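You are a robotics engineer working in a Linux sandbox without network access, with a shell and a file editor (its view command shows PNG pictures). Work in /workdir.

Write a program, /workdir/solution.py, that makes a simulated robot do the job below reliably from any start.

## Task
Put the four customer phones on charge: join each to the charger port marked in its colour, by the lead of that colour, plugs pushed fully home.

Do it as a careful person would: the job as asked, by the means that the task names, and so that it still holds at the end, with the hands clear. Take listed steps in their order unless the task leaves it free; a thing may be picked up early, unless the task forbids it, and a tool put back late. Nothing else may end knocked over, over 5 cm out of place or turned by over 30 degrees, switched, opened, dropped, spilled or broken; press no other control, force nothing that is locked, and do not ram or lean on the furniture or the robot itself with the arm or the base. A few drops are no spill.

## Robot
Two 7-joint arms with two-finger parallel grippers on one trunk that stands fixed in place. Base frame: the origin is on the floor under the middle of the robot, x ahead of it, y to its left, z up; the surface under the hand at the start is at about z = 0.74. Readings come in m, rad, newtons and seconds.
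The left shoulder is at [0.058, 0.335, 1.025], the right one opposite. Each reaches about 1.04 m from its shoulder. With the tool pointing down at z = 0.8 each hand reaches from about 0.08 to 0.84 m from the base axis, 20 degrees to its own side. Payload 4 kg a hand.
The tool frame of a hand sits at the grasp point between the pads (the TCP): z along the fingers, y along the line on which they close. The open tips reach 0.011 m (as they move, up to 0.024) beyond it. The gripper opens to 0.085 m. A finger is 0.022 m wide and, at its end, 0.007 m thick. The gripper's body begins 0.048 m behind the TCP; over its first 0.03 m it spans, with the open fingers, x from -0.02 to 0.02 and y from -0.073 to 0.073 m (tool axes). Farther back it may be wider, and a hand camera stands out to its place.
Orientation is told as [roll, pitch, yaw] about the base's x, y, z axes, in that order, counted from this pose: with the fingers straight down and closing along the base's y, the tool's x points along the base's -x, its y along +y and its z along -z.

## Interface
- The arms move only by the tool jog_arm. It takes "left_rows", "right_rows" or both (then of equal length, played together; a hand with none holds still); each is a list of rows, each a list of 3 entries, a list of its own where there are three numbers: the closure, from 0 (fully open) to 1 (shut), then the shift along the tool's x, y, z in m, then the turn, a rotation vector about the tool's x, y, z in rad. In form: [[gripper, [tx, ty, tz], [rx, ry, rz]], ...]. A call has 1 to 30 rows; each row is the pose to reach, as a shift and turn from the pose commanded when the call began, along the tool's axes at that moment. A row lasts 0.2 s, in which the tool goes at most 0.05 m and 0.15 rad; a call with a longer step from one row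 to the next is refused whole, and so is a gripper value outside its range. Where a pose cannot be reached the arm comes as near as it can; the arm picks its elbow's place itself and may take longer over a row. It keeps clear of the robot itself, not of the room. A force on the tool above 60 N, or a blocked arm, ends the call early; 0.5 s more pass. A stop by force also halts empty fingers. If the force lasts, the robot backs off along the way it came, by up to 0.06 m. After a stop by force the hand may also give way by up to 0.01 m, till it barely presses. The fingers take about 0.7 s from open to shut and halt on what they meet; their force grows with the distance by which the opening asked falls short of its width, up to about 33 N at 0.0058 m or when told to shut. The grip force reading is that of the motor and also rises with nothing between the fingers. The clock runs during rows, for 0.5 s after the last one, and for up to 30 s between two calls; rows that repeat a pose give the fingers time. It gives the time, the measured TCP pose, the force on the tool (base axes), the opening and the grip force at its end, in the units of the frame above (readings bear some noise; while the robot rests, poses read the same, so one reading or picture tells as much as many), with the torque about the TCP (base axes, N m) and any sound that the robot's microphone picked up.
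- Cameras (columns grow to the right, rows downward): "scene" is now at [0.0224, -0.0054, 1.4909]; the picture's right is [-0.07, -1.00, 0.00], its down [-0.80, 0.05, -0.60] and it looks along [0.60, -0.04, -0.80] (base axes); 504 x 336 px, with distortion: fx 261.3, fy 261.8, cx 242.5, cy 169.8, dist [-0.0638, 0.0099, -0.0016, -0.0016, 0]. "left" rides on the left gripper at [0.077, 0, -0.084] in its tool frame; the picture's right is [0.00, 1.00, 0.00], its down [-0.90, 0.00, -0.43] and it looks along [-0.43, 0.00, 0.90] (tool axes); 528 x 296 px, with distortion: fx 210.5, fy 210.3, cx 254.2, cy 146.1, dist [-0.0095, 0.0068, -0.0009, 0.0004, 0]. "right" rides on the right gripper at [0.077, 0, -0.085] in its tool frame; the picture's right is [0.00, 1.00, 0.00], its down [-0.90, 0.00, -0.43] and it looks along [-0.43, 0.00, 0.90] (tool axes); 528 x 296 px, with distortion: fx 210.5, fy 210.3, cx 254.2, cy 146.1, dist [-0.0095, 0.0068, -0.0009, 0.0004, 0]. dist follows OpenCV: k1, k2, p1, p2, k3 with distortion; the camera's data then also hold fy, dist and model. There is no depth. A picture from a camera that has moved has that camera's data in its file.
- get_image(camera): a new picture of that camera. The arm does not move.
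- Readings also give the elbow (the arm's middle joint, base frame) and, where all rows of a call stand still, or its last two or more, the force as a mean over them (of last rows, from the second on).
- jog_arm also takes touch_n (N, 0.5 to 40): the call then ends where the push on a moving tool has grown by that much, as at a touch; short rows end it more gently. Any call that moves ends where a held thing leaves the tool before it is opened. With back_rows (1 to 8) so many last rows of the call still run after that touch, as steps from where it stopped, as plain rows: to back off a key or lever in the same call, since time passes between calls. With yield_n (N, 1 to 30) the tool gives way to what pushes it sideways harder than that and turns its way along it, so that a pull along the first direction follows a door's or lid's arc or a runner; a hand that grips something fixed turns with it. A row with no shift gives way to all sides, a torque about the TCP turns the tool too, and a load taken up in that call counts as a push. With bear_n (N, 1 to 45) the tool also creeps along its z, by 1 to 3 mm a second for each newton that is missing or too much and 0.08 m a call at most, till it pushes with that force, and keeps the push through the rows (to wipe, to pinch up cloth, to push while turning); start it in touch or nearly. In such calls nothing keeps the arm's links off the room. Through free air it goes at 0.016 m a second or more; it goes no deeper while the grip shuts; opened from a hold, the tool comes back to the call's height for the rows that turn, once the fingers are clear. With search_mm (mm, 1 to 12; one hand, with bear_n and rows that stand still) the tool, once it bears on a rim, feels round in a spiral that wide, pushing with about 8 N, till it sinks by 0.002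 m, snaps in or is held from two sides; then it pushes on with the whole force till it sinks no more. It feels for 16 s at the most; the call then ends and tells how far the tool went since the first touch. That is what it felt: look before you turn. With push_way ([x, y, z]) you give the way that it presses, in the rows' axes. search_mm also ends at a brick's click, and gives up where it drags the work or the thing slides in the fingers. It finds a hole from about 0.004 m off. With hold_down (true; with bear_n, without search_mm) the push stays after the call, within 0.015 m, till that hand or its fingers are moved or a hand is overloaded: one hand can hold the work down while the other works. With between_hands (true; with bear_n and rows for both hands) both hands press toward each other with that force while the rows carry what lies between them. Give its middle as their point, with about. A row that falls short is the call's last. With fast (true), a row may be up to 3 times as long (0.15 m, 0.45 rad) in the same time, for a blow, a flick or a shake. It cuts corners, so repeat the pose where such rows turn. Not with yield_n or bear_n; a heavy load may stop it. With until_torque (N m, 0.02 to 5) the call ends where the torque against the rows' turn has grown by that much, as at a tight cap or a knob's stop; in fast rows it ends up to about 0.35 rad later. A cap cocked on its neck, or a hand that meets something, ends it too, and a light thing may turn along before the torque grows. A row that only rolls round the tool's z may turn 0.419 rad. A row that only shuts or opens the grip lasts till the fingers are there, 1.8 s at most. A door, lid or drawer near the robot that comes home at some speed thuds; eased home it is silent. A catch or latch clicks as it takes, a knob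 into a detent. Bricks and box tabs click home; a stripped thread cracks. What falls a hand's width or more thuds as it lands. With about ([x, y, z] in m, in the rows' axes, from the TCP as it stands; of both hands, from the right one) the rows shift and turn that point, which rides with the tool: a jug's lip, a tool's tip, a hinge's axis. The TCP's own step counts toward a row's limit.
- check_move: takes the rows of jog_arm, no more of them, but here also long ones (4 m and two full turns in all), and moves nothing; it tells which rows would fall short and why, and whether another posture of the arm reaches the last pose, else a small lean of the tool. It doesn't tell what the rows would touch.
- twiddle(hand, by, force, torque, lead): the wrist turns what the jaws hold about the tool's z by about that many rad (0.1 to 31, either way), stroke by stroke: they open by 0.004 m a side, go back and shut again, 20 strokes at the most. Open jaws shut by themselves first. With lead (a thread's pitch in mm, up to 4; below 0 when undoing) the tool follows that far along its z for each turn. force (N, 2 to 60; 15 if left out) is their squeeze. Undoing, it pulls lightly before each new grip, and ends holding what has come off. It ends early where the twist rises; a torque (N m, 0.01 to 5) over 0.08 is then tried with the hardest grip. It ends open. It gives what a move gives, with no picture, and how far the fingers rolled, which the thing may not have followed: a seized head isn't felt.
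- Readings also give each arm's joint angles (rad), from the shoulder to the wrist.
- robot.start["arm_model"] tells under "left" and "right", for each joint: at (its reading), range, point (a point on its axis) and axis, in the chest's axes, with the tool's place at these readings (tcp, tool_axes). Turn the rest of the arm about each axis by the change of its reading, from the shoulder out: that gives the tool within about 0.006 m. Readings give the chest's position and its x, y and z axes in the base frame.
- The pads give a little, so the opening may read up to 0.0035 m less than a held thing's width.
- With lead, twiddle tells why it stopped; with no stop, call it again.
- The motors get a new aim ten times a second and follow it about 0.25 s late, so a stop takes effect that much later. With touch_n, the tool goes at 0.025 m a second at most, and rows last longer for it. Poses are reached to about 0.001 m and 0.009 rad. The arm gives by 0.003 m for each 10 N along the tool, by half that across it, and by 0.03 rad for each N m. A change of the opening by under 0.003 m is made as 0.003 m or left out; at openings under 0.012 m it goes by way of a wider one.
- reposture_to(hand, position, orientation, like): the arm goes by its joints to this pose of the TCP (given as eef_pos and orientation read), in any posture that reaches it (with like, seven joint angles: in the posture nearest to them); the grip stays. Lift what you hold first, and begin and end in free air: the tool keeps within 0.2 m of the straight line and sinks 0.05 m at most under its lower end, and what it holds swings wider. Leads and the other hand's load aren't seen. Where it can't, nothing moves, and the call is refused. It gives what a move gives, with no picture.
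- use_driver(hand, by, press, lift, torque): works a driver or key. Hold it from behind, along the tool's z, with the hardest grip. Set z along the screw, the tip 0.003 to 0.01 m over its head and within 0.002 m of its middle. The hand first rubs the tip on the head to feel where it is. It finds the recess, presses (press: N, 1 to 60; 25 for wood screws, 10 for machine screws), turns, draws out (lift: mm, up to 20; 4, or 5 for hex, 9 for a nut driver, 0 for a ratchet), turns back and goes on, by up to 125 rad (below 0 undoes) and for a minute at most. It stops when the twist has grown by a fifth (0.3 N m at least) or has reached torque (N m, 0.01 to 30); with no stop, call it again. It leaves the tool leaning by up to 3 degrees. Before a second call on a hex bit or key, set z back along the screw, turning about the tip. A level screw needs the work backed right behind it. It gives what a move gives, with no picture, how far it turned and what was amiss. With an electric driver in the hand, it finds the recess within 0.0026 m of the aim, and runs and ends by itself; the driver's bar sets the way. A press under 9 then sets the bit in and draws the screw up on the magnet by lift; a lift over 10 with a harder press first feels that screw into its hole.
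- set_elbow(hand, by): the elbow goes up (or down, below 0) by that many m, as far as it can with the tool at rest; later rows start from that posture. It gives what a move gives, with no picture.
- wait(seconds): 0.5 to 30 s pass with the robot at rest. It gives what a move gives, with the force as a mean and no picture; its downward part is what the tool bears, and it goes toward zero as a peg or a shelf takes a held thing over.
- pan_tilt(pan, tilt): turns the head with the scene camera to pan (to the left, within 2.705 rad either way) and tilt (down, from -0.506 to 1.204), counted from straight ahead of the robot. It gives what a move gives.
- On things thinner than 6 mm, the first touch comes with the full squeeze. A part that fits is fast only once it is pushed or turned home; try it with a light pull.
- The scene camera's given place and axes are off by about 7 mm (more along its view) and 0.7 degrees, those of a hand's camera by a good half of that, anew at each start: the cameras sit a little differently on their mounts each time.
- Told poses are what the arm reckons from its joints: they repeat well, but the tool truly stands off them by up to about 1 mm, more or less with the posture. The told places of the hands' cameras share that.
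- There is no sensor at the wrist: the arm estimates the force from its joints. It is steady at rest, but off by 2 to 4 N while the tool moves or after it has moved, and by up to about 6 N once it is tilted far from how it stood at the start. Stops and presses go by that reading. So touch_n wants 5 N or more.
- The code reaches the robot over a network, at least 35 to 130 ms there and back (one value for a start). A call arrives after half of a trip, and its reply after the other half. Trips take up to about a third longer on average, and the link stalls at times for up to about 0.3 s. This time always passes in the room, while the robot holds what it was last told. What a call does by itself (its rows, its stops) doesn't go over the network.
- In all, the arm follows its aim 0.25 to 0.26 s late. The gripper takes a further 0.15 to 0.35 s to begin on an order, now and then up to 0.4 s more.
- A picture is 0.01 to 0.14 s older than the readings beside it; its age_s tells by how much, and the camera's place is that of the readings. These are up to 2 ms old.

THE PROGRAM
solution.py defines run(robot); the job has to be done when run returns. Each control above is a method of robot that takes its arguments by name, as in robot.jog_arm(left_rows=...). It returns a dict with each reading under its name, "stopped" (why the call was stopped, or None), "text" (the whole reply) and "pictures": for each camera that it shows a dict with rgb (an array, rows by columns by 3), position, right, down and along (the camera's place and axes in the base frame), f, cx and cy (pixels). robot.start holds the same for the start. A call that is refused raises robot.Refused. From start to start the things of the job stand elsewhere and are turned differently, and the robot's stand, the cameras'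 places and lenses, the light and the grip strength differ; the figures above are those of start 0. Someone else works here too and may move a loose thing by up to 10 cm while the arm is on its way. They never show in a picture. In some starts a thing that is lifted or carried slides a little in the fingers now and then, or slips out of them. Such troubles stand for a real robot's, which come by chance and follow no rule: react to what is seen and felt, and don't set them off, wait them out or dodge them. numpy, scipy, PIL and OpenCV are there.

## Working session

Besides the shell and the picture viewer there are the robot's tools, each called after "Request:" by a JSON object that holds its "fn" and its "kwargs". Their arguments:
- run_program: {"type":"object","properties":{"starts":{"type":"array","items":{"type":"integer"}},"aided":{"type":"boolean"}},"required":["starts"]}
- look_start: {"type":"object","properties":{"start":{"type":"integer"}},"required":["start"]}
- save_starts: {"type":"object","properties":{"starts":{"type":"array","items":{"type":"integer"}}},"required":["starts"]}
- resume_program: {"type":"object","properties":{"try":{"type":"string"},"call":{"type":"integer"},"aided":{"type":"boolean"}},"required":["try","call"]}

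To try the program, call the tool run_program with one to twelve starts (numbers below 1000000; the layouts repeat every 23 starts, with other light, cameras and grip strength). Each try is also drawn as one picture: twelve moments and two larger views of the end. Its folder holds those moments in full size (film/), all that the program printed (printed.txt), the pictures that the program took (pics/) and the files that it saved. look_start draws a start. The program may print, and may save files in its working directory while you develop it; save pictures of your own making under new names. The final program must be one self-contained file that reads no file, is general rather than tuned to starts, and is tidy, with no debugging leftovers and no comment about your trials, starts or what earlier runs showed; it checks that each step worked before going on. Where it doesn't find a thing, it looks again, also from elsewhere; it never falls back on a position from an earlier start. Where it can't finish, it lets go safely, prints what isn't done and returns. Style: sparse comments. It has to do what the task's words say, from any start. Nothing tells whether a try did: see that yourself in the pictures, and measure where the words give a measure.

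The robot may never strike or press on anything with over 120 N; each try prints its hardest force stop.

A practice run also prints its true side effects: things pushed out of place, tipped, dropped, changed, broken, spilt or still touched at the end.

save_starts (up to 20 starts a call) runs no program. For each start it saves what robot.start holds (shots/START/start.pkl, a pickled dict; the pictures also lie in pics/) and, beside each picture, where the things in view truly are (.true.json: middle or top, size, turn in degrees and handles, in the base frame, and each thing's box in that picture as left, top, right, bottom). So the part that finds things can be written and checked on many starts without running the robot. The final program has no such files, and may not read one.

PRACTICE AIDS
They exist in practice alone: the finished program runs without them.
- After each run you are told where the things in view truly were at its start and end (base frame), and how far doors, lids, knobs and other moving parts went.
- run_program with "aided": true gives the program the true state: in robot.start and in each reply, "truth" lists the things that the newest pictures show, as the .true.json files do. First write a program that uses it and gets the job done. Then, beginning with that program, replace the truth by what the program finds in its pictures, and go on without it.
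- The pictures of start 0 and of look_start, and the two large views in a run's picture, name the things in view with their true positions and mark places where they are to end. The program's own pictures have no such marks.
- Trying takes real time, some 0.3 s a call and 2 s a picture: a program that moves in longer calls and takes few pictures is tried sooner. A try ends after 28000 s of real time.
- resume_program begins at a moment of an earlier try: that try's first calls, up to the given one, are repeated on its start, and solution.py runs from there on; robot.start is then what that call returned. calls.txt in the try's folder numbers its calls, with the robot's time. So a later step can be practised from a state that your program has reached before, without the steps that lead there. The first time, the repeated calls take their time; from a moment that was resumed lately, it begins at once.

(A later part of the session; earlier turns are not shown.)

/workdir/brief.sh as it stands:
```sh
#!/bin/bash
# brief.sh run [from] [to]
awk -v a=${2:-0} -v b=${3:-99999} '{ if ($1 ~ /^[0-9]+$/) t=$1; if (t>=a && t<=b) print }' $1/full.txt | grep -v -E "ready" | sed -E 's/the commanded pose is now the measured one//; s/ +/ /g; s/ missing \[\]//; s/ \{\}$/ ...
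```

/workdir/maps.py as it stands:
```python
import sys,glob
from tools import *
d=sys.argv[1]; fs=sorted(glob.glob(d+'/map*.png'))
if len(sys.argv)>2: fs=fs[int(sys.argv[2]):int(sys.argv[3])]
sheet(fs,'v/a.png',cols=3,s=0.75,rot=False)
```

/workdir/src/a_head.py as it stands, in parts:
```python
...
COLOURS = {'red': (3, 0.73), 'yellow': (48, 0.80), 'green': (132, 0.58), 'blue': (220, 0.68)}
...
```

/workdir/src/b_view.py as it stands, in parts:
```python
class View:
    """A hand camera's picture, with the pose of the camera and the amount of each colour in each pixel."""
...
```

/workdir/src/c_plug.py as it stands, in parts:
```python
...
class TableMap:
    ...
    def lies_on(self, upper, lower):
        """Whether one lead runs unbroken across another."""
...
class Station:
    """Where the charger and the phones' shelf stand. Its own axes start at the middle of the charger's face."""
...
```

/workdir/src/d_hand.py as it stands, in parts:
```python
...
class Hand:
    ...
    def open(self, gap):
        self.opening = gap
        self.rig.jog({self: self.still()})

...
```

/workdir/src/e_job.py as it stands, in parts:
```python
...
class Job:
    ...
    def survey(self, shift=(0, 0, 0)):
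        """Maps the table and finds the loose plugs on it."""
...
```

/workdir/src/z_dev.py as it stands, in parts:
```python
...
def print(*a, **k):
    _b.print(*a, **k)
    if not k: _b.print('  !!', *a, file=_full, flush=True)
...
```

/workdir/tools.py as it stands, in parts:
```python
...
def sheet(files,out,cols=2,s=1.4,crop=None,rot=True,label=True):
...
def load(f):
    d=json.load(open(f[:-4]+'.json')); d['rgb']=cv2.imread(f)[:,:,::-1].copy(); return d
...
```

Request:
{"fn": "run_program", "kwargs": {"starts": [5,8,14], "aided": true}}

```text
start 5: the program ran to its end; ended at 776 s after 561 calls; force stops 0; side effects: none; picture: runs/026_start5/film.png
truly, at the start (base frame, m): green charging lead middle [0.414, 0.038, 0.742]; green wide plug middle [0.505, 0.06, 0.744], turned -92.0 degrees; green small plug middle [0.503, 0.008, 0.743], turned -92.0 degrees; red charging lead middle [0.527, -0.053, 0.742]; red wide plug middle [0.596, 0.009, 0.744], turned -64.0 degrees; red small plug middle [0.62, -0.037, 0.743], turned -64.0 degrees; yellow charging lead middle [0.47, -0.109, 0.743]; yellow wide plug middle [0.563, -0.123, 0.745], turned -114.0 degrees; yellow pin plug middle [0.544, -0.171, 0.744], turned -115.0 degrees; blue charging lead middle [0.443, -0.226, 0.742]; blue wide plug middle [0.535, -0.211, 0.744], turned -97.0 degrees; blue pin plug middle [0.532, -0.263, 0.744], turned -97.0 degrees; inner frame middle [0.485, 0.292, 0.759], turned -90.0 degrees; yellow customer phone middle [0.783, -0.241, 0.798], turned -90.0 degrees; black charger middle [0.487, -0.646, 0.751], turned -96.0 degrees; teal battery middle [0.569, 0.292, 0.758], turned -90.0 degrees
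truly, at the end (base frame, m): green charging lead middle [0.601, -0.178, 0.793]; green wide plug middle [0.646, -0.194, 0.759], turned -90.0 degrees; green small plug middle [0.712, -0.148, 0.795], turned -89.0 degrees; red charging lead middle [0.61, 0.006, 0.771]; red wide plug middle [0.646, -0.069, 0.759], turned -91.0 degrees; red small plug middle [0.712, 0.041, 0.794], turned -90.0 degrees; yellow charging lead middle [0.6, -0.206, 0.763]; yellow wide plug middle [0.646, -0.131, 0.759], turned -89.0 degrees; yellow pin plug middle [0.714, -0.241, 0.798], turned -90.0 degrees; blue charging lead middle [0.6, -0.055, 0.765]; blue wide plug middle [0.646, -0.006, 0.759], turned -90.0 degrees; blue pin plug middle [0.714, -0.053, 0.797], turned -90.0 degrees; shield can middle [0.467, 0.446, 0.757], turned -90.0 degrees; inner frame middle [0.485, 0.292, 0.759], turned -90.0 degrees; yellow sim card middle [0.511, 0.446, 0.756], turned -90.0 degrees; small parts rest middle [0.489, 0.47, 0.748], turned -90.0 degrees
the blue wide plug has shifted in the fingers
 776 end todo set() steps 12 8 []

start 8: the program ran to its end; ended at 628 s after 488 calls; force stops 0; side effects: none; picture: runs/026_start8/film.png
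truly, at the start (base frame, m): green charging lead middle [0.422, 0.069, 0.742]; green wide plug middle [0.506, 0.107, 0.745], turned -82.0 degrees; green small plug middle [0.515, 0.056, 0.743], turned -82.0 degrees; red charging lead middle [0.518, 0.102, 0.742]; red wide plug middle [0.609, 0.126, 0.744], turned -91.0 degrees; red small plug middle [0.608, 0.074, 0.743], turned -91.0 degrees; yellow charging lead middle [0.495, -0.058, 0.742]; yellow wide plug middle [0.573, -0.007, 0.744], turned -73.0 degrees; yellow pin plug middle [0.592, -0.056, 0.744], turned -73.0 degrees; blue charging lead middle [0.516, -0.251, 0.742]; blue wide plug middle [0.575, -0.179, 0.744], turned -55.0 degrees; blue pin plug middle [0.608, -0.219, 0.744], turned -55.0 degrees; inner frame middle [0.485, 0.392, 0.759], turned -90.0 degrees; teal battery middle [0.569, 0.392, 0.758], turned -90.0 degrees; frame rest middle [0.569, 0.392, 0.75], turned -90.0 degrees; yellow customer phone middle [0.783, -0.141, 0.798], turned -90.0 degrees
truly, at the end (base frame, m): green charging lead middle [0.6, -0.068, 0.794]; green wide plug middle [0.646, -0.094, 0.759], turned -91.0 degrees; green small plug middle [0.712, -0.047, 0.795], turned -90.0 degrees; red charging lead middle [0.61, 0.107, 0.768]; red wide plug middle [0.646, 0.032, 0.758], turned -91.0 degrees; red small plug middle [0.711, 0.141, 0.795], turned -89.0 degrees; yellow charging lead middle [0.599, -0.105, 0.763]; yellow wide plug middle [0.646, -0.031, 0.759], turned -90.0 degrees; yellow pin plug middle [0.714, -0.141, 0.798], turned -90.0 degrees; blue charging lead middle [0.6, 0.045, 0.763]; blue wide plug middle [0.646, 0.094, 0.758], turned -90.0 degrees; blue pin plug middle [0.714, 0.047, 0.797], turned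 -90.0 degrees; inner frame middle [0.485, 0.392, 0.759], turned -90.0 degrees; teal battery middle [0.569, 0.392, 0.758], turned -90.0 degrees; frame rest middle [0.569, 0.392, 0.75], turned -90.0 degrees; shield can middle [0.467, 0.546, 0.757], turned -90.0 degrees
truly, parts that move: brown return box left side turns from 90 (shut) to 0 (open) degrees: 0 at the start, 0 to 0 on the way, 0 at the end; brown return box left back ear turns from 90 (shut) to 0 (open) degrees: 0 at the start, 0 to 0 on the way, 0 at the end
the red small plug has shifted in the fingers
 628 end todo set() steps 10 8 []

start 14: the program ran to its end; ended at 838 s after 628 calls; force stops 0; side effects: none; picture: runs/026_start14/film.png
truly, at the start (base frame, m): green charging lead middle [0.454, 0.15, 0.742]; green wide plug middle [0.519, 0.218, 0.744], turned -60.0 degrees; green small plug middle [0.545, 0.173, 0.743], turned -60.0 degrees; red charging lead middle [0.514, 0.009, 0.742]; red wide plug middle [0.602, 0.041, 0.744], turned -86.0 degrees; red small plug middle [0.606, -0.011, 0.743], turned -86.0 degrees; yellow charging lead middle [0.444, 0.049, 0.743]; yellow wide plug middle [0.537, 0.055, 0.744], turned -102.0 degrees; yellow pin plug middle [0.53, 0.003, 0.745], turned -102.0 degrees; blue charging lead middle [0.522, -0.121, 0.742]; blue wide plug middle [0.599, -0.067, 0.744], turned -71.0 degrees; blue pin plug middle [0.619, -0.116, 0.744], turned -71.0 degrees; inner frame middle [0.485, 0.442, 0.759], turned -90.0 degrees; teal battery middle [0.569, 0.442, 0.758], turned -90.0 degrees; frame rest middle [0.569, 0.442, 0.75], turned -90.0 degrees; rose gold cover middle [0.651, 0.442, 0.759], turned -90.0 degrees
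truly, at the end (base frame, m): green charging lead middle [0.601, -0.029, 0.791]; green wide plug middle [0.646, -0.044, 0.758], turned -91.0 degrees; green small plug middle [0.711, 0.004, 0.795], turned -90.0 degrees; red charging lead middle [0.611, 0.149, 0.775]; red wide plug middle [0.646, 0.081, 0.76], turned -90.0 degrees; red small plug middle [0.711, 0.19, 0.794], turned -88.0 degrees; yellow charging lead middle [0.519, -0.037, 0.746]; yellow wide plug middle [0.588, 0.017, 0.747], turned 129.0 degrees; yellow pin plug middle [0.593, 0.0, 0.745], turned 107.0 degrees; blue charging lead middle [0.598, 0.095, 0.768]; blue wide plug middle [0.646, 0.144, 0.759], turned -90.0 degrees; blue pin plug middle [0.713, 0.097, 0.797], turned -90.0 degrees; inner frame middle [0.485, 0.442, 0.759], turned -90.0 degrees; teal battery middle [0.569, 0.442, 0.758], turned -90.0 degrees; black charger middle [0.487, -0.496, 0.751], turned -96.0 degrees; frame rest middle [0.569, 0.442, 0.75], turned -90.0 degrees
truly, parts that move: brown return box left side turns from 90 (shut) to 0 (open) degrees: 0 at the start, 0 to 0 on the way, 0 at the end; brown return box left back ear turns from 90 (shut) to 0 (open) degrees: 0 at the start, 0 to 0 on the way, 0 at the end; brown return box left front ear turns from 90 (shut) to 0 (open) degrees: -0 at the start, -0 to -0 on the way, -0 at the end
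no loose plug of the yellow lead is in sight
no loose plug of the yellow lead is in sight
no loose plug of the yellow lead is in sight
no loose plug of the yellow lead is in sight
no loose plug of the yellow lead is in sight
no loose plug of the yellow lead is in sight
no loose plug of the yellow lead is in sight
no loose plug of the yellow lead is in sight
no loose plug of the yellow lead is in sight
no loose plug of the yellow lead is in sight
no loose plug of the yellow lead is in sight
 838 end todo {('yellow', 'charger'), ('yellow', 'phone')} steps 22 6 []
```

```bash
cd /workdir && ./brief.sh runs/026_start14 0 330; python maps.py runs/026_start14 1 10
```

```text
 3 park [-1. 0.2 -1. 2.1 0.2 0.6 3.1] [-1. 0.2 -1. 2.1 0.2 0.6 3. ]
 15 park [-1.2 0.7 -1.8 2.1 1.1 1.1 2.2] [-1.2 0.7 -1.8 2.1 1.1 1.1 2.2]
 38 park [-1.2 0.9 -1.9 2.1 1.1 1.2 2.1] [-1.2 0.8 -1.8 2.1 1.1 1.1 2.2]
 69 park [-1.2 0.9 -1.9 2.1 1.1 1.3 2.1] [-1.1 0.9 -1.9 2.1 1.2 1.3 2.1]
 71 survey showing in 1.00 out 0.00
 85 park [-1.2 0.9 -1.8 2.1 1.1 1.2 2.1] [-1.1 0.9 -1.9 2.1 1.2 1.3 2.1]
 106 park [-1.2 0.9 -1.8 2.1 1.1 1.2 2.1] [-1.1 0.9 -1.9 2.1 1.2 1.3 2.1]
 108 survey showing in 1.00 out 0.00
 108 choose red wide [-56.7 -8.9] yaw 5 crowd 0.00 {'red': ['yellow'], 'yellow': ['red', 'green', 'blue']}
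 108 approach overhead 0.141 aside [ -3. -14.7 0. ] 0.000
 121 hover right yellow pin plug mis 0.008 true [ 0.3 -0.8 0.5] p2
 128 lifted gap 8.8 true [ 0.6 -0.7 0.6] p1 ends [-0.6 2. ]
 128 lay right [-115. -40.]
 136 set_down right [-115. -90.]
 158 park [-1.2 0.9 -1.9 2.1 1.1 1.2 2.1] [-1.2 0.9 -1.9 2.1 1.1 1.3 2.1]
 160 survey showing in 1.00 out 0.00
 160 choose red wide [-56.6 -9.1] yaw 5 crowd 0.00 {'red': ['yellow'], 'yellow': ['red', 'blue']}
 160 approach overhead 0.158 aside [-19. 23.3 0. ] 0.000
 172 hover left yellow wide plug mis 0.049 edge true [ 0.3 -1.4 -0.2] p0
 179 lifted gap 16.0 true [ 0. -0.7 -3.5] p1 ends [-6. -1.7]
 179 lay left [-115. -90.]
 188 set_down left [-115. -40.]
 209 park [-1.2 0.8 -1.8 2.1 1.1 1.2 2.2] [-1.2 0.9 -1.9 2.1 1.2 1.3 2.1]
 211 survey showing in 1.00 out 0.00
 211 choose red wide [-56.9 -8.5] yaw 1 crowd 0.00 {'yellow': ['red', 'green', 'blue']}
 222 hover left red wide plug mis 0.006 true [-0.8 -1.1 -0.2] p0
 229 lifted gap 16.0 true [-0.5 -0.6 0.3] p0 ends [0. 1.1]
 229 lay left [-75. -73.9]
 242 staged gap 16.0 true [-0.4 -0.9 0.1] p-3 ends [0.4 0.7]
 SNAP red wide plug left -1.3/1 1.5/0 3.5/3 4.9/6 5.8/9 8.2/10 10.9/10 | end [15.9 -0.4 -0.3] [-10.1 0.1 -4.6]
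 267 park [-1.2 0.8 -1.8 2.1 1.1 1.1 2.2] [-1.2 0.9 -1.9 2.1 1.2 1.3 2.1]
 268 survey showing in 0.96 out 0.00
 268 choose red small [-92. -51.2] yaw -28 crowd 0.00 {'yellow': ['green', 'blue']}
 279 hover left red small plug mis 0.007 true [ 0.2 0. -0.4] p0
 285 lifted gap 12.1 true [ 0.2 -0.5 0.5] p0 ends [-0. 1.8]
 290 staged gap 12.1 true [ 0.4 -0.4 0.8] p-0 ends [0.5 1.7]
 SNAP red small plug left -1.5/0 0.4/3 1.8/7 2.4/12 4.0/16 4.6/20 8.2/18 | end [13.2 -0.7 -1.2] [-17.8 0.7 1.3]
 315 park [-1.2 0.8 -1.8 2.1 1.1 1.1 2.2] [-1.2 0.9 -1.9 2.1 1.2 1.3 2.1]
 317 survey showing in 0.00 out 0.00
 317 choose blue wide [ -60.2 -117.5] yaw 19 crowd 0.00 {'yellow': ['blue']}
 328 hover left blue wide plug mis 0.009 true [-0.1 -0.4 -0.2] p0
```

View /workdir/v/a.png

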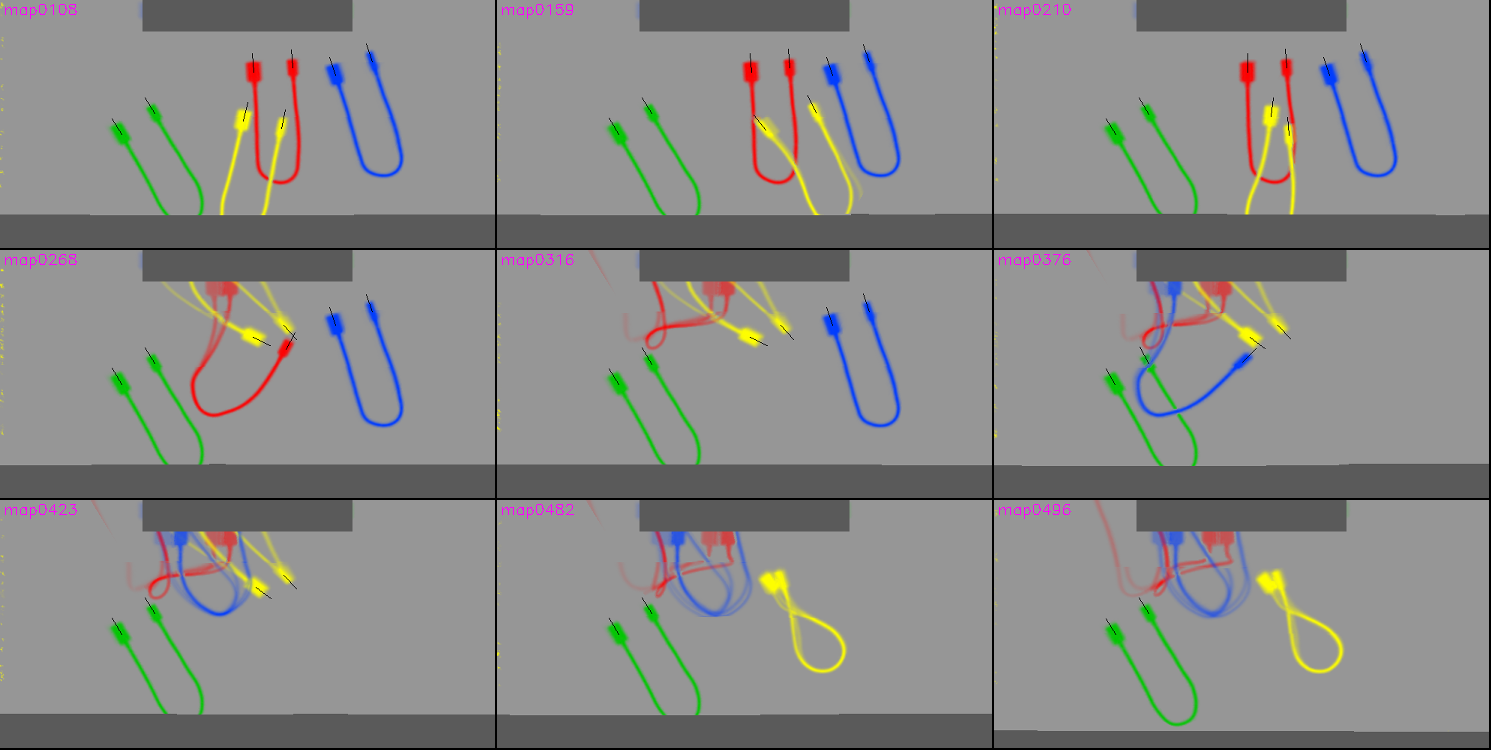

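```bash
cd /workdir && for s in 5 8; do ./brief.sh runs/026_start$s | grep -v -E "park \[-1.[12]|SNAP|survey showing in 0.00 out 0.00$" | cut -c1-150; echo; done
cat > off.py <<'E'
import pickle, numpy as np, cv2, glob, types
src=''.join(open(f).read() for f in sorted(glob.glob('src/[a-y]_*.py')))
exec(src)
np.set_printoptions(precision=1,suppress=True,linewidth=200)
def views_of(e):
    return [View(dict(c,rgb=cv2.imdecode(p,1)),e['mounts'][k%len(e['mounts'])]) for k,(p,c) in enumerate(zip(e['pics'],e['cams']))]
def job_at(run,t):
    L=[e for e in pickle.load(open(f'runs/{run}/log.pkl','rb')) if e['tag']=='survey']
    e=min(L,key=lambda e:abs(e['t']-t)); return job_of(e)
def job_of(e):
    j=Job(types.SimpleNamespace(start={})); j.dev=lambda *a:None
    for h,m in zip(j.hands,e['mounts']): h.ports=e['ports']; h.mount=m; h.table_z=e['table_z']
    j.kinds=e['kinds']; j.seated=e['seated']; j.station=Station(e['ports'])
    vs=iter(views_of(e)); j.park=lambda:None; j.rig.move=lambda *a,**k:None
    for h in j.hands: h.look=lambda:next(vs)
    j.survey(); j.e=e
    return j
E
cat > t16.py <<'E'
from off import *
j=job_at('026_start14',108)
print([(o,j.table.lies_on(o,'yellow')) for o in COLOURS])
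im=np.zeros(j.table.seen.shape+(3,),np.uint8)+(j.table.seen[...,None]*90).astype(np.uint8)
for c,bgr in dict(red=(0,0,255),yellow=(0,255,255),green=(0,200,0),blue=(255,60,0)).items(): im[j.table.anywhere[c]]=bgr
cv2.imwrite('v/b.png',im[::-1,::-1])
from tools import sheet
sheet([cv2.imdecode(p,1)[:,:,::-1] for p in j.e['pics']]+[im],'v/a.png',cols=2,s=1)
E
python t16.py
```

```text
 3 park [-1. 0.2 -1. 2.1 0.2 0.6 3.1] [ 0.8 0.1 1. 2.1 -0.2 0.6 -2.8]
 85 survey showing in 1.00 out 0.18
 125 survey showing in 1.00 out 0.00
 125 choose yellow wide [-96.4 -23. ] yaw -24 crowd 0.00 {'red': ['yellow'], 'yellow': ['green', 'blue']}
 136 hover left green wide plug mis 0.005 true [-0.3 -0.1 0.1] p0
 142 lifted gap 16.1 true [-0.6 0.3 -0.1] p0 ends [-0.6 1.2]
 142 lay left [-125. 150.]
 151 set_down left [-125. 200.]
 174 survey showing in 1.00 out 0.00
 174 choose yellow wide [-96.3 -23. ] yaw -24 crowd 0.00 {'red': ['yellow'], 'yellow': ['blue']}
 184 hover right blue wide plug mis 0.006 true [-0.4 0.4 -0.5] p0
 193 lifted gap 16.1 true [-0.3 0.5 -0.8] p0 ends [-0.3 1.6]
 193 lay right [-125. -250.]
 203 set_down right [-125. -200.]
 227 survey showing in 1.00 out 0.03
 227 choose yellow wide [-96.3 -23.1] yaw -24 crowd 0.00 {'red': ['yellow'], 'yellow': ['green']}
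 238 hover left green wide plug mis 0.006 true [-0.6 -0.3 0.1] p0
 246 lifted gap 16.1 true [-1. 0.4 0.3] p0 ends [-0.7 1.2]
 246 lay left [-125. 150.]
 255 set_down left [-125. 200.]
 279 survey showing in 1.00 out 0.23
 279 choose yellow wide [-96.3 -23. ] yaw -24 crowd 0.00 {'red': ['yellow']}
 290 hover right yellow wide plug mis 0.008 true [-1.2 0.3 0.5] p1
 297 lifted gap 16.1 true [-1.4 -0.3 -0.8] p-3 ends [-1. -0.5]
 297 lay right [ -75. -101.]
 310 staged gap 16.1 true [-0.6 0.1 -0.3] p-3 ends [-0.1 -0. ]
 339 survey showing in 0.96 out 0.16
 339 choose yellow pin [-58.7 -91.6] yaw -6 crowd 0.00
 349 hover right yellow pin plug mis 0.008 true [-0.8 0.4 -1. ] p0
 356 lifted gap 8.8 true [-0.8 0.5 -0.2] p0 ends [-1.7 0.9]
 360 staged gap 8.8 true [-0.5 0.2 -0.2] p0 ends [-0.1 1.6]
 391 survey showing in 0.96 out 0.00
 391 choose red wide [-62.8 108.9] yaw 26 crowd 0.00
 401 hover right red wide plug mis 0.008 true [-0.6 0. -0.5] p0
 408 lifted gap 16.1 true [-0.7 0.3 -0.6] p0 ends [-0.1 1.5]
 408 lay right [-125. -39.]
 422 staged gap 16.1 true [-0.8 0.8 -0.3] p0 ends [-0.6 0.8]
 450 survey showing in 0.95 out 0.00
 450 choose red small [-112.8 -51.2] yaw -44 crowd 0.00
 459 hover right red small plug mis 0.009 true [-1.3 -0.4 -0.7] p0
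 466 lifted gap 11.9 true [-1. -0.2 0.5] p0 ends [0.2 1.7]
 472 staged gap 11.9 true [-0.4 0.1 -0.4] p-0 ends [0.2 1.2]
 502 survey showing in 0.94 out 0.00
 502 choose green wide [-123. 201.] yaw -5 crowd 0.00
 512 hover right green wide plug mis 0.005 true [-0.7 0.6 -0.5] p0
 519 lifted gap 16.1 true [-0.7 -0.3 -0.3] p0 ends [-1. 1.]
 519 lay right [-130. -153.9]
 536 staged gap 16.1 true [-0.6 0.4 -0.4] p0 ends [-0.4 0.9]
 567 survey showing in 0.94 out 0.00
 567 choose green small [-114.3 -180. ] yaw -43 crowd 0.10
 567 approach overhead 0.176 aside [-0.6 15. 0. ] 0.000
 577 hover right green small plug mis 0.007 true [-0.9 0. -0.7] p0
 584 lifted gap 11.9 true [-0.9 0.4 -0.9] p0 ends [-1.2 1. ]
 589 staged gap 11.9 true [-1. 0.1 0.1] p-0 ends [-0.7 2.6]
 615 survey showing in 0.94 out 0.00
 615 choose blue wide [-123.4 -201.2] yaw -6 crowd 0.01
 622 hover right blue wide plug mis 0.008 true [-0.6 -0.1 -0.5] p0
 631 lifted gap 16.1 true [-0.7 0.5 -0.2] p0 ends [-0.8 1.2]
 631 lay right [-90. 24.]
 646 staged gap 16.1 true [-0.6 -0.1 -1.1] p-9 ends [ 1.2 -1.2]
 !! the blue wide plug has shifted in the fingers
 646 set_down right [-90. 79.]
 670 survey showing in 0.95 out 0.00 missing [('blue', 'phone')]
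 670 choose blue wide [-88.5 85.8] yaw -1 crowd 0.03
 680 hover right blue wide plug mis 0.098 true [-1.4 0.1 -0.5] p0
 686 lifted gap 16.1 true [-1.5 -0.2 0.3] p0 ends [-1.8 0.2]
 686 lay right [-90. 24.]
 699 staged gap 16.1 true [-2.2 0.3 0.7] p-0 ends [-1. 0.4]
 729 survey showing in 0.94 out 0.00
 729 choose blue pin [-83. 16.] yaw -27 crowd 0.00
 737 hover right blue pin plug mis 0.007 true [-0. 0.7 -1. ] p0
 743 lifted gap 8.8 true [ 0.1 0.1 -1.2] p0 ends [-1.2 1.6]
 747 staged gap 8.8 true [ 0.8 0.2 -0.2] p0 ends [-0.3 4.2]
 776 survey showing in 0.95 out 0.00
 !! 776 end todo set() steps 12 8 []

 2 park [-1. 0.2 -1. 2.1 0.2 0.6 3.1] [-1.1 0.2 -1.1 2.1 0.3 0.6 3. ]
 68 survey showing in 1.00 out 0.00
 105 survey showing in 1.00 out 0.00
 105 choose red wide [-49.5 125.9] yaw -1 crowd 0.00 {'red': ['green'], 'yellow': ['green']}
 105 approach overhead 0.015 aside [-1.7 14.9 0. ] 0.000
 117 hover left green wide plug mis 0.008 true [-1.5 -0.8 0.6] p3
 123 lifted gap 15.9 true [-0.8 -0.5 0.8] p3 ends [-0.9 2.7]
 123 lay left [-125. 165.]
 132 set_down left [-125. 215.]
 155 survey showing in 1.00 out 0.13
 155 choose red wide [-49.5 125.7] yaw -2 crowd 0.00 {'yellow': ['green']}
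 165 hover left red wide plug mis 0.006 true [-0.7 -0.5 -0.4] p0
 172 lifted gap 15.9 true [-1.7 -0.6 -0.1] p0 ends [-0.7 0.6]
 172 lay left [ -75. -103.9]
 187 staged gap 15.9 true [-0.4 -0.2 0.4] p0 ends [-0.6 0.6]
 214 survey showing in 0.96 out 0.00
 214 choose red small [ -82.6 -122.3] yaw -44 crowd 0.00 {'yellow': ['green']}
 226 hover left red small plug mis 0.007 true [-0.9 -0.8 0.3] p2
 232 lifted gap 11.8 true [-1.1 -0.8 0.2] p2 ends [-0.7 1.5]
 238 staged gap 11.8 true [-0.8 -0.4 1.1] p-7 ends [2.4 1. ]
 !! the red small plug has shifted in the fingers
 238 set_down left [-105. -108.9]
 263 survey showing in 0.96 out 0.20
 263 choose red small [-102.4 -109.5] yaw -42 crowd 0.00 {'yellow': ['green']}
 274 hover left red small plug mis 0.008 true [-1. -0.5 0.3] p3
 281 lifted gap 11.8 true [-0.7 -0.1 -0.1] p3 ends [-0.6 2.1]
 287 staged gap 11.8 true [-0.4 -0.5 0. ] p3 ends [-0.6 2. ]
 313 survey showing in 0.96 out 0.04
 313 choose yellow wide [-85. -7.5] yaw 17 crowd 0.00
 323 hover right yellow wide plug mis 0.007 true [-0.8 0.3 -0.2] p0
 329 lifted gap 15.9 true [ 0. -0. -0.4] p0 ends [-0.8 0.9]
 329 lay right [ -75. -101.]
 342 staged gap 15.9 true [-0.7 0.1 -0.4] p0 ends [-0.4 0.8]
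 370 choose yellow pin [-59.1 -91.6] yaw -6 crowd 0.00
 379 hover right yellow pin plug mis 0.006 true [ 0. -0.1 -0.7] p0
 386 lifted gap 8.9 true [-0.4 0.7 0.1] p0 ends [-1. 1.]
 389 staged gap 8.9 true [-0.4 0.2 0.2] p0 ends [-0.6 1.5]
 417 survey showing in 0.95 out 0.00
 417 choose green wide [-120.6 216.6] yaw -26 crowd 0.00
 425 hover left green wide plug mis 0.007 true [-0.1 -0.5 -0.4] p0
 433 lifted gap 15.9 true [-0.2 -0.8 0. ] p0 ends [-0.9 0.9]
 433 lay left [-130. -164.]
 450 staged gap 15.9 true [-0.7 0. 0.3] p0 ends [0.2 1.4]
 477 choose green small [-127.7 -177.3] yaw -54 crowd 0.00
 477 approach overhead 0.013 aside [-12.2 -8.8 0. ] 0.000
 488 hover right green small plug mis 0.007 true [-0.5 0.2 -0.4] p0
 494 lifted gap 11.8 true [-0.2 0.3 0.2] p0 ends [-1. 0.7]
 499 staged gap 11.8 true [-0.3 0.3 0.5] p-0 ends [-0.5 1.5]
 526 choose blue wide [ -83.8 -179.2] yaw 35 crowd 0.00
 534 hover right blue wide plug mis 0.008 true [-0.4 -0.2 -0.2] p0
 540 lifted gap 15.9 true [ 0.3 -0.5 -0.8] p-4 ends [-0.8 -0.4]
 540 lay right [-90. 24.]
 555 staged gap 15.9 true [0.1 0.5 0.2] p-4 ends [0.3 1. ]
 580 survey showing in 0.92 out 0.00
 580 choose blue pin [-61.3 27.7] yaw -10 crowd 0.00
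 580 approach overhead 0.052 aside [ -2.7 -14.8 0. ] 0.000
 589 hover left blue pin plug mis 0.009 true [ 0.1 -0.2 -0.9] p0
 595 lifted gap 8.9 true [ 0.7 -0.5 -0.6] p0 ends [-1.3 3.5]
 599 staged gap 8.9 true [ 0.2 -0.6 -0.2] p-0 ends [0.1 3.3]
 628 survey showing in 0.95 out 0.00
 !! 628 end todo set() steps 10 8 []

[('red', False), ('yellow', False), ('green', True), ('blue', False)]
```

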